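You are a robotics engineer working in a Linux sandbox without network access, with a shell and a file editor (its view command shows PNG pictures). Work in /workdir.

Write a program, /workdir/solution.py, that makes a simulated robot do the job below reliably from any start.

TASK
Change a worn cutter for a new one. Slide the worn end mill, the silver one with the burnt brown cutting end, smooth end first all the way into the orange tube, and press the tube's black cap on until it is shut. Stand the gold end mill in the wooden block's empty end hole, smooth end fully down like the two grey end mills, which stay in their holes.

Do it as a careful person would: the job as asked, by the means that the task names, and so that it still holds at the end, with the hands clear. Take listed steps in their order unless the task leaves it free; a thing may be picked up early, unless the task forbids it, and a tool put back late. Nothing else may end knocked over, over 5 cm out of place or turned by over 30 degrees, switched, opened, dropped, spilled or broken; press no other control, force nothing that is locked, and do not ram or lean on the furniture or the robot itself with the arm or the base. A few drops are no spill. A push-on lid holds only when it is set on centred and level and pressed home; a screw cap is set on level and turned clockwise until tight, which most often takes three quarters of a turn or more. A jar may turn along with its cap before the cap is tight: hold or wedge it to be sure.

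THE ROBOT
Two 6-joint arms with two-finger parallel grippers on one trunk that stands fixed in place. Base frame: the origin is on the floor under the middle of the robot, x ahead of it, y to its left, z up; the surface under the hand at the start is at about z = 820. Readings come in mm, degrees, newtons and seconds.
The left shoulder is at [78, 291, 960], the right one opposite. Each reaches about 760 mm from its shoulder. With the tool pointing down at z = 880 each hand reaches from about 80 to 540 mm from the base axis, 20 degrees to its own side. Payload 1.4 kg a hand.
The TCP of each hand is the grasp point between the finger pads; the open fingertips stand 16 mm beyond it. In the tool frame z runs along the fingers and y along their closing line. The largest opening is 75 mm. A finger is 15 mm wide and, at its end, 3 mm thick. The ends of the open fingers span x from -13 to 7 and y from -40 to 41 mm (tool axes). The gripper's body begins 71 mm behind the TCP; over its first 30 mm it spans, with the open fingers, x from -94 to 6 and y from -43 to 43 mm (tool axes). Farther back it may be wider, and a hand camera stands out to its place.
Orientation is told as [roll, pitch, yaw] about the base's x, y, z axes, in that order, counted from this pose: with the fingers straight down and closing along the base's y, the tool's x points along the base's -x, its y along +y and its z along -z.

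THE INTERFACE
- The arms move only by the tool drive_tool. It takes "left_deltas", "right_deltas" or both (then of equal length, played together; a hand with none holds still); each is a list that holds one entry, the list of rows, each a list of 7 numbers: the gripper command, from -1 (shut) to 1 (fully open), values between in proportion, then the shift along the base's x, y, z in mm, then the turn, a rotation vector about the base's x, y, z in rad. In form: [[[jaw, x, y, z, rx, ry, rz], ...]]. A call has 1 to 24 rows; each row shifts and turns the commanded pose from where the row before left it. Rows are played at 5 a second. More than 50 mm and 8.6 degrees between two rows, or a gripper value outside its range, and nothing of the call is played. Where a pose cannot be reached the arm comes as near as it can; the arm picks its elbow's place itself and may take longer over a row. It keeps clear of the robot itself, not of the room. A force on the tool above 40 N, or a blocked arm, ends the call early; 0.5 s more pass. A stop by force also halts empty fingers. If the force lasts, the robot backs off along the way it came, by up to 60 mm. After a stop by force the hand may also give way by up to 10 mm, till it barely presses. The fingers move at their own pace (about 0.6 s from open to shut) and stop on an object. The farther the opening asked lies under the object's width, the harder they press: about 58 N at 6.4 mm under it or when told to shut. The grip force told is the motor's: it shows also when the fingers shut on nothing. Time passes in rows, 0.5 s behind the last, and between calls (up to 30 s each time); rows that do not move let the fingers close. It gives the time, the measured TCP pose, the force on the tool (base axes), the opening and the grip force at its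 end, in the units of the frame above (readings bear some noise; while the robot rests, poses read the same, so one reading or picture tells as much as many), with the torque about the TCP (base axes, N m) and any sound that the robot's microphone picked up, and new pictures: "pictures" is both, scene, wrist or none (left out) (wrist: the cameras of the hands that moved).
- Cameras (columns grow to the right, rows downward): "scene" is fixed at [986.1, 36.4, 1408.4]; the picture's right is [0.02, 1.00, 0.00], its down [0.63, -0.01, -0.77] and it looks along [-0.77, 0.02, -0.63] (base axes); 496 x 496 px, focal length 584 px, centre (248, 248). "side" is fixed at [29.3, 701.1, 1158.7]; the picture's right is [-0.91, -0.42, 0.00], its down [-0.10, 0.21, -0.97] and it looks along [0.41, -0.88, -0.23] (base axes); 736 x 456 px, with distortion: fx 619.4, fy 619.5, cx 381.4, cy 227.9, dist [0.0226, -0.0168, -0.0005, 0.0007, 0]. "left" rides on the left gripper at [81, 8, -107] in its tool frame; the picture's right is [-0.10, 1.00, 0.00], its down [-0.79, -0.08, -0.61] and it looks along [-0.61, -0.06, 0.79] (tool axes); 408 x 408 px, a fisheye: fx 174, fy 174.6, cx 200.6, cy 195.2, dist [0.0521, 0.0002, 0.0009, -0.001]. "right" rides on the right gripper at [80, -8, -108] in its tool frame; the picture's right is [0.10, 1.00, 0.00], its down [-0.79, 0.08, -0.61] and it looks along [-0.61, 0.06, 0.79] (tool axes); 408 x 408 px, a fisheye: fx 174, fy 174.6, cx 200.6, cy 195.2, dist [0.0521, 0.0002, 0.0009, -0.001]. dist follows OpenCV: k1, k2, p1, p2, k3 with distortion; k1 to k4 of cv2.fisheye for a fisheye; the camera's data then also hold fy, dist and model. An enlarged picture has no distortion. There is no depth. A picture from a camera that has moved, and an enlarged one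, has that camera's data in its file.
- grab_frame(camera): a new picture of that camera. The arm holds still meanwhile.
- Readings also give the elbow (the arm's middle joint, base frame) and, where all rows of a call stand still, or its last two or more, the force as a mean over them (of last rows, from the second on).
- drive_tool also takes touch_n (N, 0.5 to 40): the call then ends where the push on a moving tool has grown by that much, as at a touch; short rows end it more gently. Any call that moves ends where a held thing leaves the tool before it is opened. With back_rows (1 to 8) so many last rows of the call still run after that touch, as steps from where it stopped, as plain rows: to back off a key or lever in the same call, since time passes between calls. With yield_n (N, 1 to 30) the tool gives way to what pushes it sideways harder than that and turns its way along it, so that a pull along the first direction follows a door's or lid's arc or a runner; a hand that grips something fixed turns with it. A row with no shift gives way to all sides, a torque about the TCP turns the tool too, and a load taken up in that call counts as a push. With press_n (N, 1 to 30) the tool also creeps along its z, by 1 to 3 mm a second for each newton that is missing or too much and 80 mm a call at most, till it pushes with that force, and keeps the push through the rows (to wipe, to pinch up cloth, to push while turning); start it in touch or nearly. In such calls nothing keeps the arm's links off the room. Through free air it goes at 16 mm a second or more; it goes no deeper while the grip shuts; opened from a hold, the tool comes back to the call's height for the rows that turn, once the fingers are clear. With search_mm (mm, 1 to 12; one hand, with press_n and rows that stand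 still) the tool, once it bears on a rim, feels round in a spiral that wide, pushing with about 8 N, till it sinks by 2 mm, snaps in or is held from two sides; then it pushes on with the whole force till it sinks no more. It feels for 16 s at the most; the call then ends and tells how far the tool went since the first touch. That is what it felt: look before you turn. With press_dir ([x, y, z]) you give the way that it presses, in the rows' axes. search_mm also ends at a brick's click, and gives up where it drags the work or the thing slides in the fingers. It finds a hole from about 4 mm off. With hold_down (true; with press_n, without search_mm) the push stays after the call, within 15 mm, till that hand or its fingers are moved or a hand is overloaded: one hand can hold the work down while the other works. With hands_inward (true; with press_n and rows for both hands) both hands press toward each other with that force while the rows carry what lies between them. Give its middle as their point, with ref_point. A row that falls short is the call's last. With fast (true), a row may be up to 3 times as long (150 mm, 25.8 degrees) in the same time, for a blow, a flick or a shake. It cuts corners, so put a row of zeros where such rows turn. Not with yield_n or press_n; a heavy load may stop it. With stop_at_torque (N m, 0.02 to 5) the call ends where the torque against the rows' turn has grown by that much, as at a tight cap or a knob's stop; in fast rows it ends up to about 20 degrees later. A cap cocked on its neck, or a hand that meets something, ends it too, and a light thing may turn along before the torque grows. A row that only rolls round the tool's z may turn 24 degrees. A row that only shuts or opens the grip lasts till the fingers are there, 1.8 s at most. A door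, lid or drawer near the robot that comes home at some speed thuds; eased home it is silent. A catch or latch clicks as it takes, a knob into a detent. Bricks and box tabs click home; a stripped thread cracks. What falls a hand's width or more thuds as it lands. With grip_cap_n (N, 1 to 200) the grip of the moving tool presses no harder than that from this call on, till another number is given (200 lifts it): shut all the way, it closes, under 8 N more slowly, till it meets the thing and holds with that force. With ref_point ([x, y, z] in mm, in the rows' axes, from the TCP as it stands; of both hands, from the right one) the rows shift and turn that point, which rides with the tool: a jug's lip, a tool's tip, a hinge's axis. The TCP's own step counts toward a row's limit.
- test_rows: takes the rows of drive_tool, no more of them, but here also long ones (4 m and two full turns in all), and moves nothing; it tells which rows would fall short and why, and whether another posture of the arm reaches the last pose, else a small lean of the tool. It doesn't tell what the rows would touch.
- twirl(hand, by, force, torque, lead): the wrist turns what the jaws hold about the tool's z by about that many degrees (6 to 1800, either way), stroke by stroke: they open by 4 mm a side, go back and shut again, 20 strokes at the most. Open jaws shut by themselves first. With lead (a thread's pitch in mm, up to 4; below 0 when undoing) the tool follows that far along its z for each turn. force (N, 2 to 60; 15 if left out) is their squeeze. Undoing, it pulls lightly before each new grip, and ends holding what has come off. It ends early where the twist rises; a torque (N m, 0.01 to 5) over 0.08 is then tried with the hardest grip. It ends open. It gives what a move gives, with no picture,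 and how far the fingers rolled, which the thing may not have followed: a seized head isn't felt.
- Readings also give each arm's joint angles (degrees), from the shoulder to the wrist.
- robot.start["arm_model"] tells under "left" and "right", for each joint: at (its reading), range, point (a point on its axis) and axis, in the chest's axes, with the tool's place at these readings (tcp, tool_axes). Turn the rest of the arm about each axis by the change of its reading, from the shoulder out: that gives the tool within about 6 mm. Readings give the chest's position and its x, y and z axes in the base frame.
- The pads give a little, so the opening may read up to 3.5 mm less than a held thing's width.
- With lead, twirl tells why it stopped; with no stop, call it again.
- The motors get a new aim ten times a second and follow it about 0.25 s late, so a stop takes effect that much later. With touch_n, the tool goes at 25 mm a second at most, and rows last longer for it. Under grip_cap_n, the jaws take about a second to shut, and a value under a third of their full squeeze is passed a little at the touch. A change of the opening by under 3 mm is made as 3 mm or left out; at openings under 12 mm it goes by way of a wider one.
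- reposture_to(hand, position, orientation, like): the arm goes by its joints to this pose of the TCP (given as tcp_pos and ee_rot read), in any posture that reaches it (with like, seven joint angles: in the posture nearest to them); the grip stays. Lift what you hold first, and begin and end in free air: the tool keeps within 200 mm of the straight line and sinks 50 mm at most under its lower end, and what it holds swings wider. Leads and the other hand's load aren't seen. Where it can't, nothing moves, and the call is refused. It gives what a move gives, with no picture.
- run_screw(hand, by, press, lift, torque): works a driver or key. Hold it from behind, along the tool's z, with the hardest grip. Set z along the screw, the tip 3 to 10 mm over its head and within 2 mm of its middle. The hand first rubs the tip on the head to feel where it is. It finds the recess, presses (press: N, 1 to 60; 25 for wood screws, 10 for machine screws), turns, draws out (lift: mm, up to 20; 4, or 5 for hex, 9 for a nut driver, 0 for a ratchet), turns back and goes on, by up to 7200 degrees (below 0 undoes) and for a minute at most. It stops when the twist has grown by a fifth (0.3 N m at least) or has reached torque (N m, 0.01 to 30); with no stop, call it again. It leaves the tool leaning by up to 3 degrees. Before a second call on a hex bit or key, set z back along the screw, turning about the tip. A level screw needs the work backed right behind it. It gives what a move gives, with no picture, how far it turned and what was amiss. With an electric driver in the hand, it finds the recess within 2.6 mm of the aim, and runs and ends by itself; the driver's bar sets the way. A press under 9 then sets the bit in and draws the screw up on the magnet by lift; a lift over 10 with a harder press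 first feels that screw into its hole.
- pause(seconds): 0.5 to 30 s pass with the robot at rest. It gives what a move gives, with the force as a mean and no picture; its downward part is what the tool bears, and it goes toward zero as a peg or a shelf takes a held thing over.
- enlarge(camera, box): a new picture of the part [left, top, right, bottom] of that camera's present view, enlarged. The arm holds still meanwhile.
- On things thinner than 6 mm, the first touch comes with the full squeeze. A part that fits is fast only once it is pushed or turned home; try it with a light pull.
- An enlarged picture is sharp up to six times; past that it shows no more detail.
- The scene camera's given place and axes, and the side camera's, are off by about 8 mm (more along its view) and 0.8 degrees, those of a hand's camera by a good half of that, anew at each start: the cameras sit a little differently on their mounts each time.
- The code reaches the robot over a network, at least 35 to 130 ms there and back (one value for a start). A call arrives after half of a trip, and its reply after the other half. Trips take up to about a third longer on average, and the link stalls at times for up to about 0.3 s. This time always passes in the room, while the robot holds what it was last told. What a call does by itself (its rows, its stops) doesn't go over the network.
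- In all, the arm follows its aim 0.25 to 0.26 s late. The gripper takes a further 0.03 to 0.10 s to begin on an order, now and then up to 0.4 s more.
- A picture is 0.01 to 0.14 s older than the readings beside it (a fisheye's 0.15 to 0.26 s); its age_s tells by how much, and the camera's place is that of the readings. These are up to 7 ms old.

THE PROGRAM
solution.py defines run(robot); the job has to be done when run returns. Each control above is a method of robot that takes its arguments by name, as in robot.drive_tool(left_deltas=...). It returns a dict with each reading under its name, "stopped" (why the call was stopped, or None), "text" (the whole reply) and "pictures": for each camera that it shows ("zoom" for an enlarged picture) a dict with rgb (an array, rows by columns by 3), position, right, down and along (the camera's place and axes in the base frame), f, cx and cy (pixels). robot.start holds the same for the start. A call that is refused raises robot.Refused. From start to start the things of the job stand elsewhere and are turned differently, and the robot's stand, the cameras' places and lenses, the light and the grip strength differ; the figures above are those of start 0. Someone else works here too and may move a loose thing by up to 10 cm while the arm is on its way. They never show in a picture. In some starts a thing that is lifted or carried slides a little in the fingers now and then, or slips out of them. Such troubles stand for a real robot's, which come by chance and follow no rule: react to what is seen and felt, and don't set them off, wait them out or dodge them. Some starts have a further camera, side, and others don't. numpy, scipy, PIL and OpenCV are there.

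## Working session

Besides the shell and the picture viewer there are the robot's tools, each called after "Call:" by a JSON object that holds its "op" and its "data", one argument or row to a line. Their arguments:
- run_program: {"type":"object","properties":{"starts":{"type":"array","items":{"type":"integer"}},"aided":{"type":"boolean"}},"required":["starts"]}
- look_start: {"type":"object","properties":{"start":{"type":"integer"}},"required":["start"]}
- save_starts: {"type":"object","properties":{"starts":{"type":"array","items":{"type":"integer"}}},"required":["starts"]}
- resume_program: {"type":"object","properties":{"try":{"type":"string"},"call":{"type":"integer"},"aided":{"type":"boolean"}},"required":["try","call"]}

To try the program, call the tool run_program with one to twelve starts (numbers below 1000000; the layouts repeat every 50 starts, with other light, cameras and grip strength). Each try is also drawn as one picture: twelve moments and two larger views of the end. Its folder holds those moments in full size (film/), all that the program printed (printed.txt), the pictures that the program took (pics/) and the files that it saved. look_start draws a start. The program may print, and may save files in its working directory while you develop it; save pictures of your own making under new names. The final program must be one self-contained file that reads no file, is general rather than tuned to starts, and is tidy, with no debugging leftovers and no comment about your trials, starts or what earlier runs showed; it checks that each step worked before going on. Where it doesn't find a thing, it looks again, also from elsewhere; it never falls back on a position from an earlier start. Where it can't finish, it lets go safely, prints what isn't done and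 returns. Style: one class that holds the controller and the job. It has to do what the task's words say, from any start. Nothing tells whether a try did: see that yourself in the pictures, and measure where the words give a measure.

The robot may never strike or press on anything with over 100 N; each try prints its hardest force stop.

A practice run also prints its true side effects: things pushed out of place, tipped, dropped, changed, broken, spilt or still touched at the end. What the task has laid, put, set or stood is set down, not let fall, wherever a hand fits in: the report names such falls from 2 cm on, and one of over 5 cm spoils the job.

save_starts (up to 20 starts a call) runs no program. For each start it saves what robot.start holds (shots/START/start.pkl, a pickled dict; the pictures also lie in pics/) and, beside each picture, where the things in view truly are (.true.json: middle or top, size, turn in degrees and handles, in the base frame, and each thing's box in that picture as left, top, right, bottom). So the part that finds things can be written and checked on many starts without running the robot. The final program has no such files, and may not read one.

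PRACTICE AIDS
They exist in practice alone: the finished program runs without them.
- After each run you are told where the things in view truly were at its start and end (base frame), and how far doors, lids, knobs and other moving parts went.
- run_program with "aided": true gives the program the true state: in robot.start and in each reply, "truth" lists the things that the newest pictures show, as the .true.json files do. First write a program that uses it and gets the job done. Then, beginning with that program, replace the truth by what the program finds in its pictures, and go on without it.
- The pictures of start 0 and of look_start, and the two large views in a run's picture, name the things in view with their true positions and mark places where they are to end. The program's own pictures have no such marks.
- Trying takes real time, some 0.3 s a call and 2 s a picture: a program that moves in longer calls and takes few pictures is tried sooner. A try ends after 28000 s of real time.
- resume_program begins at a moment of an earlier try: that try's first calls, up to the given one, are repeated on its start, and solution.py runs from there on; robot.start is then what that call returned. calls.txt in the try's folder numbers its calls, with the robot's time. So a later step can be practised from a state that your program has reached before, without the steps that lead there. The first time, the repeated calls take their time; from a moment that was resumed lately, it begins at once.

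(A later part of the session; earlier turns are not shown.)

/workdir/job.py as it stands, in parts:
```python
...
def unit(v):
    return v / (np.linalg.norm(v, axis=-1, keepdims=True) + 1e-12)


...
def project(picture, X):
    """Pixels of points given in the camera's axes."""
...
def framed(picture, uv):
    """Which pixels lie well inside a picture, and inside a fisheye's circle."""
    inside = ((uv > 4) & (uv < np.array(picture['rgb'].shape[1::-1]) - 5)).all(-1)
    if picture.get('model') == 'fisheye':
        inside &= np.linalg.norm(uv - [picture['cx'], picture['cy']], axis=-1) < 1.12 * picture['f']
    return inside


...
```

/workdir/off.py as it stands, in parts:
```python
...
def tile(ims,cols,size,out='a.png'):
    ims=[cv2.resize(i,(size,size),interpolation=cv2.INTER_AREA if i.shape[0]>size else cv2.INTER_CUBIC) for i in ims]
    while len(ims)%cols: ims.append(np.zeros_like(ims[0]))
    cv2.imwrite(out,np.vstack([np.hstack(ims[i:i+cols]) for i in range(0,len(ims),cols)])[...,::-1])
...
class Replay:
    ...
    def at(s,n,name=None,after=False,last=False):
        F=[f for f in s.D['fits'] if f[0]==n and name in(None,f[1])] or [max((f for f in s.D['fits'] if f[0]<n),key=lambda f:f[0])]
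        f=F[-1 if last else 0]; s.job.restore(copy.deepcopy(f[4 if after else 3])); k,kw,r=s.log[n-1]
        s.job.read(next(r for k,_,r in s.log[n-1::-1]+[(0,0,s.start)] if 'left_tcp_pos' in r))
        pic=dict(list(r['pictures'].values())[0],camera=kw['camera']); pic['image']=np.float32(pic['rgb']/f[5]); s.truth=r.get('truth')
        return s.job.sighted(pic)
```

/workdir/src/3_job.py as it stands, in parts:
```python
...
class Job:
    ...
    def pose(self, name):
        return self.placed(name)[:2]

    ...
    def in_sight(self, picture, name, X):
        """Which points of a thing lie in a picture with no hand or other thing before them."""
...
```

View /workdir/a.png

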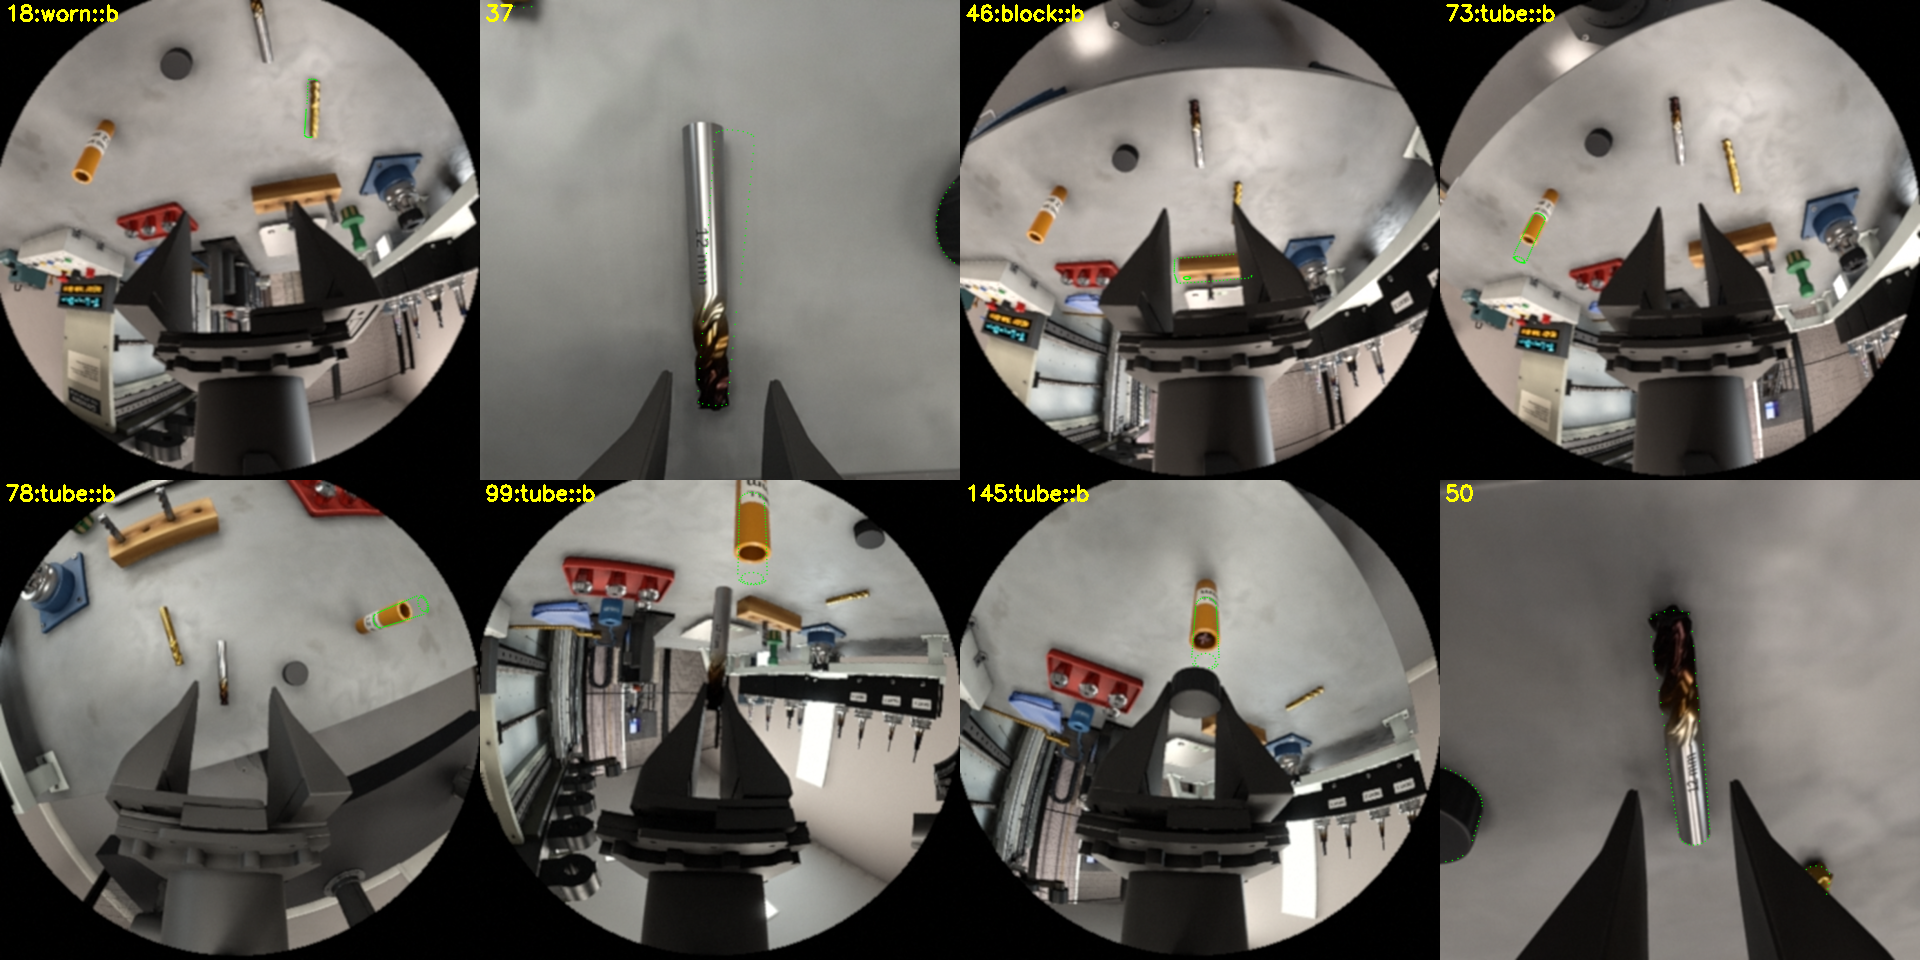

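```bash
cd /workdir && cat > t_mask.py <<'EOF'
from off import *
R=Replay('020'); ims=[]
for n in (46,78,107,151):
    pic=R.at(n); j=R.job
    g=np.array(list(itertools.product(np.arange(200,900,5.),np.arange(-400,400,5.),[820.]))) if n<100 else np.array(list(itertools.product(np.arange(380,900,3.),np.arange(-700,-100,3.),[820.])))
    if n>100:
        u,v=np.meshgrid(np.arange(5,400,5.),np.arange(5,400,5.)); d=np.stack([(u-pic['cx'])/pic['f'],(v-pic['cy'])/pic['f'],1+0*u],-1).reshape(-1,3); g=pic['eye']+unit(d)@pic['axes'].T*(np.linalg.norm(j.pose('right')[0]-pic['eye'])+90)
    uv=project(pic,(g-pic['eye'])@pic['axes']); ok=framed(pic,uv); g=g[ok]; uv=uv[ok]; vis=j.in_sight(pic,'x',g)
    im=cv2.resize(np.uint8(255*(pic['rgb']/255)**.6),None,fx=2,fy=2)
    for a in uv[~vis]: cv2.circle(im,tuple((a*2).astype(int)),1,(255,0,0),-1)
    ims.append(im)
tile(ims,2,700)
EOF
python t_mask.py
```

```text
(no output)
```

View /workdir/a.png

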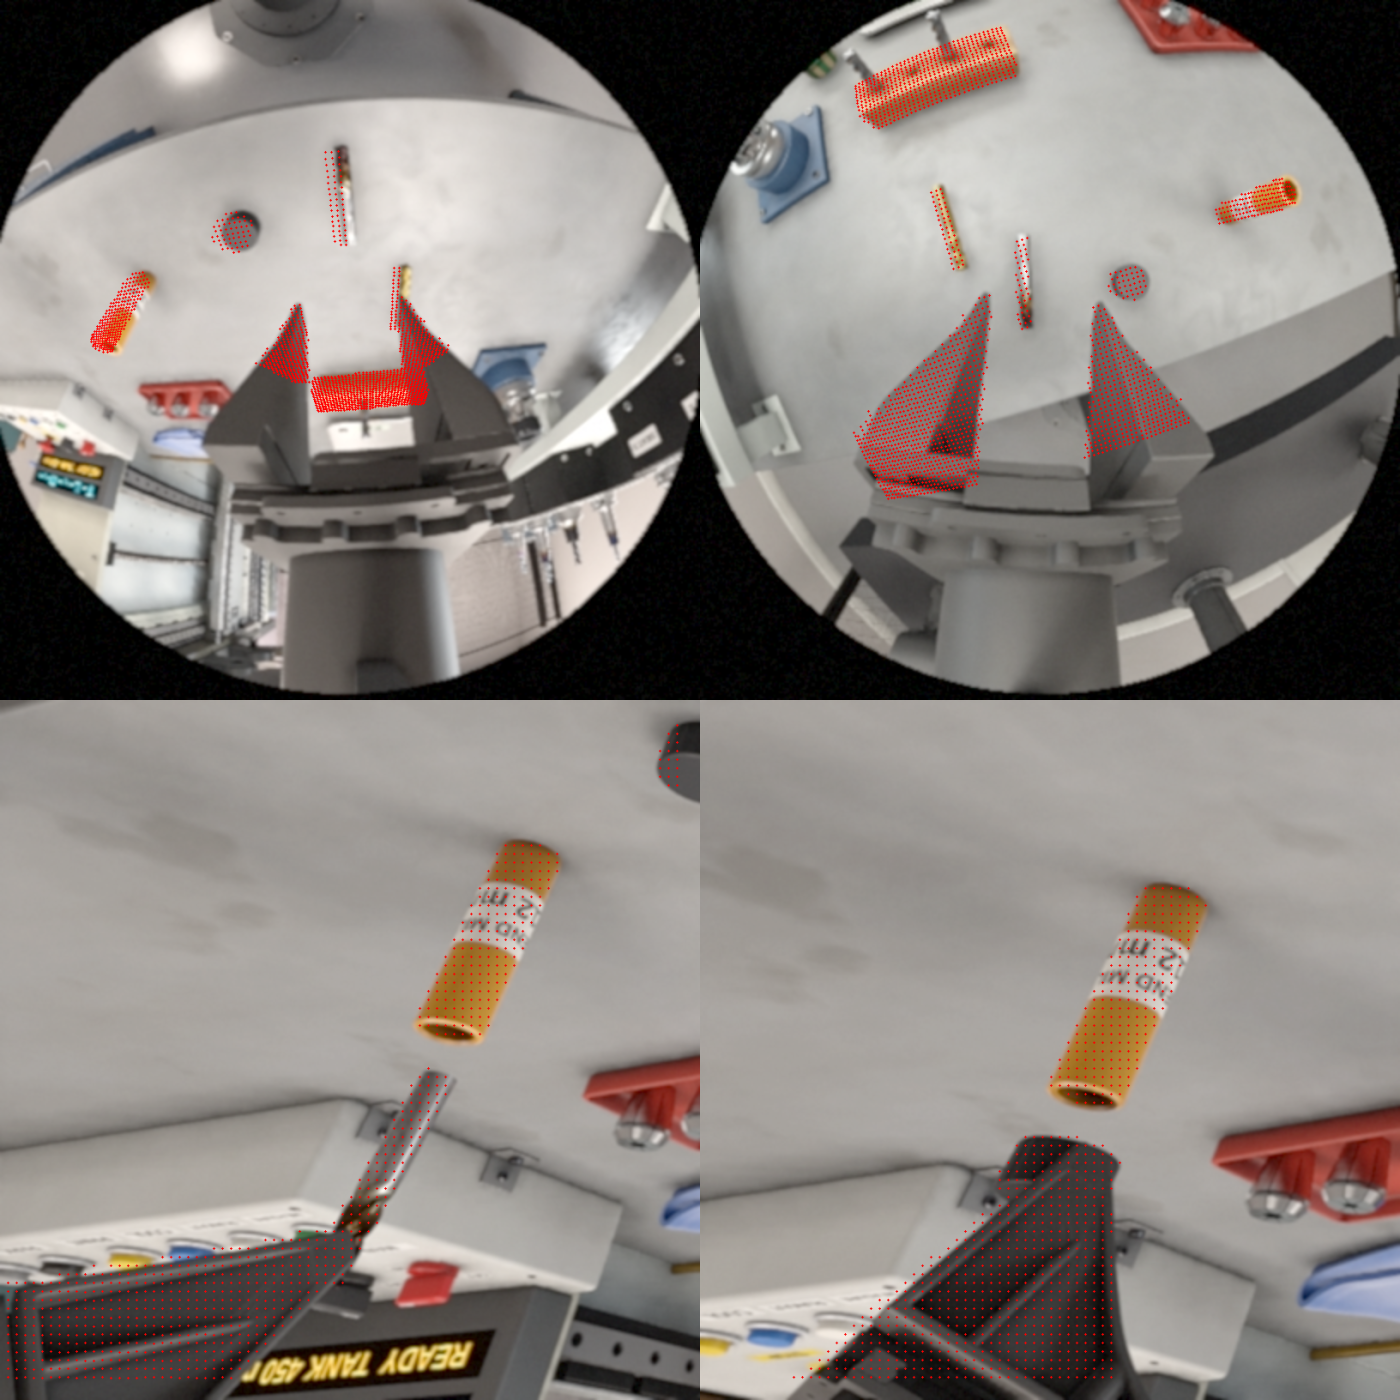

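```bash
cd /workdir && wc -l src/*.py && cat src/1_geo.py src/2_vis.py
```

```text
  178 src/1_geo.py
  190 src/2_vis.py
  892 src/3_job.py
   66 src/9_dev.py
 1326 total
"""Stows a worn end mill in its tube, shuts the tube, and stands the new end mill in the block.

One Kalman filter holds the poses of the things and the cameras and the errors of the arms' joints. It is fed by
fitting the things' outlines to the pictures, and every move is planned from it. Lengths are in mm, angles in degrees.
"""
import copy
import itertools
from types import SimpleNamespace

import cv2
import numpy as np
from scipy.spatial.transform import Rotation

# The arms. Stiffness is in N m per degree; friction holds a joint up to its band away from its aim.
SIDE = {'left': 1, 'right': -1}
OTHER = {'left': 'right', 'right': 'left'}
LOWER, UPPER = np.array([-148, -88, 20, -88, 20, -118]), np.array([173, 118, 165, 88, 160, 118])
STIFFNESS = np.radians([80, 80, 80, 5, 5, 5])
BAND = np.array([0.2, 0.65, 0.5, 0.35, 0.3, 0.3])
DITHER = (1, -1, 0.8, -0.7, 0.6, -0.5, 0.4, -0.3, 0.2, -0.1, 0)
UP, DOWN_POSE = np.array([0.0, 0.0, 1.0]), np.diag([-1.0, 1.0, -1.0])

# A hand in its tool's axes: the fingers' ends, and boxes round the body, rail, wrist, camera bar and camera.
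TIPS = np.array([[7.0, 0.0, 16.0], [-5.5, 0.0, 16.0]])
HAND = np.array([[[-94, -45, -101], [6, 45, -71]], [[-70, -70, -112], [-18, 70, -85]], [[-80, -38, -270], [-8, 38, -71]],
                 [[-8, -20, -140], [80, 20, -112]], [[62, -26, -128], [98, 26, -90]]], float)
CORNERS = np.array([corner for box in HAND for corner in itertools.product(*box.T)])

# The bench and the things. A thing's own frame has its origin in its foot (a mill's smooth end) and z along it.
TABLE, TRAVEL = 820.0, 950.0
BENCH = np.array([[270.0, -400.0], [850.0, 400.0]])
MILL_RADIUS, MILL_LENGTH, SHANK, MILL_WEIGHT = 6.0, 83.0, 43.0, 0.65
TUBE_RADIUS, TUBE_BORE, TUBE_HEIGHT, TUBE_FLOOR = 11.9, 9.0, 92.0, 4.0
CAP_RADIUS, CAP_HEIGHT, CAP_SEAT = 16.0, 18.0, 15.0
BLOCK, HOLES, HOLE_RADIUS, HOLE_DEPTH = np.array([160.0, 44.0, 36.0]), (-57.0, -19.0, 19.0, 57.0), 6.9, 28.0
MILLS = ('gold', 'worn')
SIZES = {'block': (24.0, BLOCK[0]), 'tube': (TUBE_RADIUS, TUBE_HEIGHT), 'gold': (MILL_RADIUS, MILL_LENGTH),
         'cap': (CAP_RADIUS, CAP_HEIGHT), 'worn': (MILL_RADIUS, MILL_LENGTH)}
MOUTHS = {'tube': TUBE_HEIGHT * UP, 'block': np.array([HOLES[0], 0, BLOCK[2]])}

# How the colour inside an edge differs from the colour outside it.
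WARM, DARK, LIGHT, ANY = (0.75, 0.2, -0.95), (-0.58, -0.58, -0.58), (0.75, 0.6, 0.2), (0.0, 0.0, 0.0)


def unit(v):
    return v / (np.linalg.norm(v, axis=-1, keepdims=True) + 1e-12)


def ramp(x, low, high):
    return np.clip((x - low) / (high - low), 0, 1)


def turn(axis, degrees):
    """Rotation about the x, y or z axis (0, 1, 2)."""
    c, s = np.cos(np.radians(degrees)), np.sin(np.radians(degrees))
    i, j = (axis + 1) % 3, (axis + 2) % 3
    R = np.eye(3)
    R[i, i], R[i, j], R[j, i], R[j, j] = c, -s, s, c
    return R


def spin(rotation_vector):
    return Rotation.from_rotvec(rotation_vector).as_matrix()


def twist_between(start, end):
    return Rotation.from_matrix(end @ start.T).as_rotvec()


def bearing(v):
    return np.degrees(np.arctan2(v[1], v[0]))


def toward(degrees):
    return turn(2, degrees)[:, 0]


def slant(R):
    """How far a thing's axis is from upright."""
    return np.degrees(np.arccos(np.clip(R[2, 2], -1, 1)))


def leaning(heading, tilt):
    """Tool axes with the fingers tilted from straight down toward a heading, the camera behind them."""
    return turn(2, heading) @ turn(1, -tilt) @ DOWN_POSE


def lying(yaw):
    """The axes of a mill that lies with its cutting end toward a heading."""
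    return turn(2, yaw) @ turn(1, 90)


def root(hand):
    return np.array([60.0, 300.0 * SIDE[hand], 960.0])


def chain(hand, q):
    """TCP, tool axes, and a point and the direction of each joint's axis."""
    s = SIDE[hand]
    swivel = turn(2, -s * q[0])
    pitch = swivel @ turn(1, q[1] + q[2] + q[3] - 180)
    R = pitch @ turn(0, s * (q[4] - 90)) @ turn(2, s * q[5]) @ DOWN_POSE
    shoulder = root(hand) + 20 * swivel[:, 0]
    elbow = shoulder + swivel @ turn(1, q[1]) @ [0, 0, 264]
    wrist = elbow + swivel @ turn(1, q[1] + q[2] - 90) @ [245, 0, 60]
    centre = wrist - 74 * pitch[:, 2]
    across = swivel[:, 1]
    points = np.array([root(hand), shoulder, elbow, wrist, centre, centre])
    axes = np.array([-s * UP, across, across, across, s * pitch[:, 0], -s * R[:, 2]])
    return centre + R @ [44, 0, 166.3], R, points, axes


def forward(hand, q):
    return chain(hand, q)[:2]


def inverse(hand, p, R):
    """Joint angles for a tool pose; out of reach, the elbow's angle falls below its range."""
    s = SIDE[hand]
    centre = p - R @ [44, 0, 166.3] - root(hand)
    swivel = bearing(centre)
    M = turn(2, -swivel) @ R @ DOWN_POSE
    pitch = np.arctan2(M[0, 2], M[2, 2])
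    out, high = np.hypot(*centre[:2]) - 20 + 74 * np.sin(pitch), centre[2] + 74 * np.cos(pitch)
    upper, fore = 264, np.hypot(245, 60)
    bend = np.arccos(np.clip((out ** 2 + high ** 2 - upper ** 2 - fore ** 2) / (2 * upper * fore), -1, 1))
    j2 = np.degrees(np.arctan2(out, high) - np.arctan2(fore * np.sin(bend), upper + fore * np.cos(bend)))
    j3 = np.degrees(bend) + 13.76
    return np.array([-s * swivel, j2, j3, 180 + np.degrees(pitch) - j2 - j3,
                     90 - s * np.degrees(np.arcsin(np.clip(M[1, 2], -1, 1))),
                     s * np.degrees(np.arctan2(M[1, 0], M[1, 1]))])


def jacobian(hand, q, point):
    """How a point that rides on the tool moves, in mm for a degree of each joint (3 by 6)."""
    _, _, points, axes = chain(hand, q)
    return np.radians(np.cross(axes, point - points)).T


def preload(hand, q, point, force):
    """How far the joints' aims must lie beyond their angles for the tool to exert a force at a point."""
    return np.degrees(jacobian(hand, q, point).T @ force) / 1000 / STIFFNESS


def finger_gap(X, width):
    """Roughly how far points in the tool's axes lie outside the fingers."""
    x, y, z = X[..., 0], np.abs(X[..., 1]) - width / 2, X[..., 2]
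    thickness = np.maximum(2.8 + 0.18 * (16 - z), 7.6 - 0.39 * (z + 11))
    return np.max([z - 16, x - 7, 0.76 * (-x - 5.5 - 0.86 * (16 - z)), -y, 0.95 * (y - thickness), -75 - z], 0)


def box_gap(X, low, high):
    return np.maximum(low - X, X - high).max(-1)


def hand_gap(X, width):
    return np.min([finger_gap(X, width)] + [box_gap(X, *box) for box in HAND], 0)


def thing_gap(kind, X):
    """Roughly how far points in a thing's own frame lie outside it."""
    if kind == 'block':
        return box_gap(X, BLOCK * [-0.5, -0.5, 0], BLOCK * [0.5, 0.5, 1])
    radius, length = SIZES[kind]
    return np.maximum(np.hypot(X[..., 0], X[..., 1]) - radius, np.abs(X[..., 2] - length / 2) - length / 2)


def surface(kind):
    """Points all over a thing; the block counts with a mill in every hole but the one to be filled."""
    if kind == 'block':
        top = list(itertools.product(np.linspace(-80, 80, 21), np.linspace(-22, 22, 5), BLOCK[2:]))
        return np.vstack([top] + [surface('gold') + [x, 0, BLOCK[2] - HOLE_DEPTH] for x in HOLES[1:]])
    radius, length = SIZES[kind]
    return np.array([radius * toward(a) + z * UP for a in range(0, 360, 90 if kind in MILLS else 30)
                     for z in np.linspace(0, length, int(length / 9) + 1)])


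SURFACES = {kind: surface(kind) for kind in SIZES}


def project(picture, X):
    """Pixels of points given in the camera's axes."""
    x, y, z = np.moveaxis(X, -1, 0)
    if picture.get('model') == 'fisheye':
        r = np.hypot(x, y) + 1e-9
        angle = np.arctan2(r, z)
        scale = angle * np.polyval([*picture['dist'][::-1], 1], angle ** 2) / r
    else:
        scale = 1 / np.maximum(z, 1e-3)
    return np.stack([picture['cx'] + picture['f'] * x * scale,
                     picture['cy'] + picture.get('fy', picture['f']) * y * scale], -1)


def framed(picture, uv):
    """Which pixels lie well inside a picture, and inside a fisheye's circle."""
    inside = ((uv > 4) & (uv < np.array(picture['rgb'].shape[1::-1]) - 5)).all(-1)
    if picture.get('model') == 'fisheye':
        inside &= np.linalg.norm(uv - [picture['cx'], picture['cy']], axis=-1) < 1.12 * picture['f']
    return inside


def sample(image, uv):
    count = uv.size // 2
    grid = np.resize(np.clip(uv, -9, 9999).astype(np.float32), (count // 256 + 1, 256, 2))
    values = cv2.remap(image, grid, None, cv2.INTER_LINEAR, borderMode=cv2.BORDER_REPLICATE)
    return values.reshape(-1, *image.shape[2:])[:count].reshape(uv.shape[:-1] + image.shape[2:])


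def straight(a, b, outward, count, contrast, slack=0.1):
    """Edge points as rows of: place, tangent, outward direction, contrast, and the model's slack in mm."""
    a, b = np.asarray(a, float), np.asarray(b, float)
    places = a + np.outer((np.arange(count) + 0.5) / count, b - a)
    return np.hstack([places, np.tile([*unit(b - a), *outward, *contrast, slack], (count, 1))])


def arc(centre, radius, middle, half, outward, count, contrast, slack=0.1):
    """Edge points on a level circle; outward has a radial and an axial part."""
    angle = middle + half * ((2 * np.arange(count) + 1) / count - 1)
    radial = np.stack([np.cos(angle), np.sin(angle), 0 * angle], 1)
    return np.hstack([centre + radius * radial, np.cross(UP, radial), outward[0] * radial + outward[1] * UP,
                      np.tile([*contrast, slack], (count, 1))])


def flanks(eye, radius, low, high, count, contrast, slack=0.1):
    """The two straight outlines of a cylinder."""
    middle, half = np.arctan2(eye[1], eye[0]), np.arccos(radius / max(np.hypot(*eye[:2]), radius))
    radials = [np.array([np.cos(a), np.sin(a), 0]) for a in (middle - half, middle + half)]
    return np.vstack([straight(radius * r + low * UP, radius * r + high * UP, r, count, contrast, slack)
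                      for r in radials])


def rim(eye, radius, height, facing, count, contrast, bevel=0.0, slack=0.1):
    """The outline of a cylinder's end that faces up (1) or down (-1)."""
    middle = np.arctan2(eye[1], eye[0]) + np.pi * (facing * (eye[2] - height) > 0)
    return arc((height - facing * bevel) * UP, radius - bevel, middle, 1.35, (1, facing), count, contrast, slack)


def outline(kind, eye):
    """The edges of a thing as seen from a point in its own frame."""
    if kind == 'tube':
        parts = [flanks(eye, TUBE_RADIUS, 1, TUBE_HEIGHT - 2, 24, WARM), rim(eye, TUBE_RADIUS, 0, -1, 12, WARM),
                 rim(eye, TUBE_RADIUS, TUBE_HEIGHT, 1, 12, WARM, 0.3)]
        if eye[2] > TUBE_HEIGHT + 0.3 * np.hypot(*eye[:2]):
            parts.append(arc(MOUTHS['tube'], TUBE_BORE, 0, np.pi, (-1, 0), 16, LIGHT, 0.25))
    elif kind == 'cap':
        parts = [flanks(eye, CAP_RADIUS, 2, CAP_HEIGHT - 2, 6, DARK), rim(eye, CAP_RADIUS, 0, -1, 24, DARK, 0.2),
                 rim(eye, CAP_RADIUS, CAP_HEIGHT, 1, 16, DARK, 0.3)]
    elif kind in MILLS:
        smooth, fluted = (WARM, WARM) if kind == 'gold' else (ANY, DARK)
        parts = [flanks(eye, MILL_RADIUS, 1, SHANK, 20, smooth, 0.05), rim(eye, MILL_RADIUS, 0, -1, 10, smooth, 0.1),
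                 flanks(eye, MILL_RADIUS - 0.6, SHANK + 6, MILL_LENGTH - 2, 8, fluted, 0.7),
                 rim(eye, MILL_RADIUS - 0.6, MILL_LENGTH - 0.5, 1, 6, fluted, slack=0.7)]
    else:
        parts, half = [], BLOCK / 2
        for along, sign_a, sign_b in itertools.product(range(3), (-1, 1), (-1, 1)):
            a, b = sign_a * np.eye(3)[(along + 1) % 3], sign_b * np.eye(3)[(along + 2) % 3]
            centre, reach = half * (UP + a + b), np.eye(3)[along] * (half - 2)
            if (eye - centre) @ a * ((eye - centre) @ b) < 0:
                parts.append(straight(centre - reach, centre + reach, a + b, 8 if along else 20, WARM, 0.2))
        over = eye - MOUTHS['block']
        if over[2] > 0.15 * np.hypot(*over[:2]):
            parts.append(arc(MOUTHS['block'], HOLE_RADIUS, 0, np.pi, (-1, 0), 24, ANY))
    return np.vstack(parts)


def finger_outline(width):
    """The edges of the open fingers as their own camera sees them."""
    parts = []
    for s in (-1, 1):
        y = s * width / 2
        parts += [straight((7, y + s * 2.9, 15), (7, y + s * 7.4, -10), (0, s, 0), 14, DARK),
                  straight((7, y + s * 8.4, -13), (7, y + s * 16.5, -34), (0, s, 0), 8, DARK, 0.3),
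                  straight((7, y + s * 1.0, 16), (7, y + s * 2.2, 16), (0, 0, 1), 3, DARK),
                  straight((4, y, 15.8), (-4, y, 15.8), (0, -s, 1), 6, DARK),
                  straight((-6.5, y, 15), (-25, y, -7), (0, -s, 0), 12, DARK)]
    return np.vstack(parts)


def find_edges(image, uv, normals, contrast, reach):
    """Offset in pixels of the best edge along each normal within reach, and how clear it is (0 to 1).

    A good edge has the expected contrast and a calm picture just outside it."""
    steps = np.arange(-2 * int(reach.max()) - 4, 2 * int(reach.max()) + 15) / 2
    along = normals[:, ::-1] * [-1, 1]
    profile = sum(sample(image, (uv + k * along)[:, None] + steps[:, None] * normals[:, None])
                  for k in (-1, 0, 1)) / 3
    change = profile[:, :-3] - profile[:, 3:]
    steps = steps[:-3] + 0.75
    size = np.linalg.norm(change, axis=2)
    signed = np.einsum('nsc,nc->ns', change, contrast)
    strength = np.where(contrast.any(1)[:, None], np.minimum(size, np.maximum(signed, 0) * 2.5), size)
    beyond = cv2.dilate(strength, np.ones((1, 5)), anchor=(0, 0))[:, 6:]
    steps, size, strength = steps[:-6], size[:, :-6], strength[:, :-6]
    clear = strength / (strength + 0.06) * (1 - 0.8 * beyond / (beyond + np.maximum(0.06, 0.25 * strength)))
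    peak = (size >= np.roll(size, 1, 1)) & (size >= np.roll(size, -1, 1)) & (np.abs(steps) <= reach[:, None])
    score = np.where(peak, clear * np.exp(-0.4 * (steps / reach[:, None]) ** 2), 0)
    best, rows = np.clip(score.argmax(1), 1, len(steps) - 2), np.arange(len(uv))
    before, at, after = (size[rows, best + k] for k in (-1, 0, 1))
    offset = steps[best] + np.clip(0.25 * (before - after) / np.minimum(before - 2 * at + after, -1e-6), -0.25, 0.25)
    return offset, np.where(peak[rows, best], clear[rows, best], 0)


def likeness(image, kind):
    """For each pixel: how much it looks like a thing's foot, like its head, and unlike what lies round it."""
    red, green, blue = np.moveaxis(image + 0.02, 2, 0)
    warmth, yellow, light, colour = 1 - blue / red, green / red, image.max(2), np.ptp(image, axis=2)
    clutter = np.maximum(ramp(light, 0.7, 0.4), ramp(colour / (light + 0.1), 0.15, 0.35))
    if kind == 'tube':
        foot = head = around = ramp(warmth, 0.45, 0.75) * ramp(yellow, 0.35, 0.48) * ramp(yellow, 0.8, 0.7)
    elif kind == 'gold':
        foot = head = ramp(warmth, 0.15, 0.45) * ramp(yellow, 0.62, 0.74)
        around = np.maximum(head, 0.7 * clutter)
    elif kind == 'block':
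        foot = head = around = ramp(warmth, 0.15, 0.35) * ramp(warmth, 0.9, 0.78) * ramp(yellow, 0.45, 0.55)
    elif kind == 'cap':
        foot = head = ramp(light, 0.85, 0.5) * ramp(colour, 0.2, 0.08)
        around = clutter
    else:
        table = cv2.medianBlur(np.uint8(np.clip(light * 128, 0, 255)), 41) / np.float32(128)
        foot = ramp(cv2.blur(np.abs(light - table), (3, 3)), 0.03, 0.15) * ramp(np.abs(warmth), 0.4, 0.2)
        head = ramp(light / (table + 0.01), 0.85, 0.55) * ramp(warmth, 0.0, 0.25) * ramp(red - green, 0.45, 0.25)
        around = np.maximum(0.5 * foot, clutter)
    return np.dstack([foot, head, around]).astype(np.float32)


def resemblance(picture, maps, kind, centres, yaws):
    """How well a thing on the table, with its middle at each of these places, matches a picture (up to 1)."""
    radius, length = SIZES[kind]
    axis = UP + 0 * centres if kind in ('tube', 'cap') else np.stack([np.cos(yaws), np.sin(yaws), 0 * yaws], 1)
    view = unit(centres - picture['eye'])
    side = unit(np.cross(axis, view))
    forth = np.cross(view, side)
    half = axis * length / 2 + forth * radius * np.abs((axis * view).sum(1, keepdims=True))
    pixel = np.linalg.norm(centres - picture['eye'], axis=1, keepdims=True) / picture['f']
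    margin = 2 * pixel + (6.5 if kind == 'block' else 2.5)
    inner = [t * half + k * radius * side for k, n, end in ((0, 10, 0.9), (-0.5, 6, 0.7), (0.5, 6, 0.7))
             for t in np.linspace(-end, end, n)]
    sides = [t * half + k * (radius + margin) * side for k in (-1, 1) for t in np.linspace(-0.8, 0.8, 6)]
    ends = [t * (half + margin * forth) + k * radius * side for t in (-1, 1) for k in (-0.4, 0, 0.4)]
    uv = project(picture, (centres[:, None] + np.stack(inner + sides + ends, 1) - picture['eye']) @ picture['axes'])
    values = np.where(framed(picture, uv)[..., None], sample(maps, uv), [0, 0, 0.5])
    head = np.isin(np.arange(22), (6, 7, 8, 9, 14, 15, 20, 21))
    inside = np.where(head, values[:, :22, 1], values[:, :22, 0]).mean(1)
    if kind == 'worn':
        inside = np.sqrt(inside * values[:, [7, 8, 9, 15, 21], 1].mean(1))
    return inside - 0.7 * values[:, 22:34, 2].mean(1) - 0.4 * values[:, 34:, 2].mean(1)


def resting(kind, centre, yaw):
    """The pose of a thing that rests on the table with its middle over a place."""
    foot = np.array([centre[0], centre[1], TABLE])
    if kind in MILLS:
        return foot + MILL_RADIUS * UP - toward(yaw) * MILL_LENGTH / 2, lying(yaw)
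    return foot, turn(2, yaw)


def reversed_in(picture, kind, p, R):
    """Evidence (above 0) that the gold mill's flutes, or the block's empty end hole, are at the other end."""
    def colours(points):
        return sample(picture['image'], project(picture, (p + points @ R.T - picture['eye']) @ picture['axes']))

    if kind == 'gold':
        lines = np.linspace(4, 36, 24)[:, None] * UP + np.array([[[0, y, 0]] for y in (-2.5, 0, 2.5)])
        foot, head = (np.abs(np.diff(colours(lines + z * UP).sum(2))).mean() for z in (0, SHANK))
        return (foot - head) / (foot + head + 1e-6)
    spots = np.array(list(itertools.product((-2, 2), (-2, 2), BLOCK[2] + np.arange(0, 9, 2))), float)
    near, far = (colours(spots + [x, 0, 0]).mean(0) for x in (HOLES[0], HOLES[-1]))
    return near[2] / near[0] - far[2] / far[0]
```

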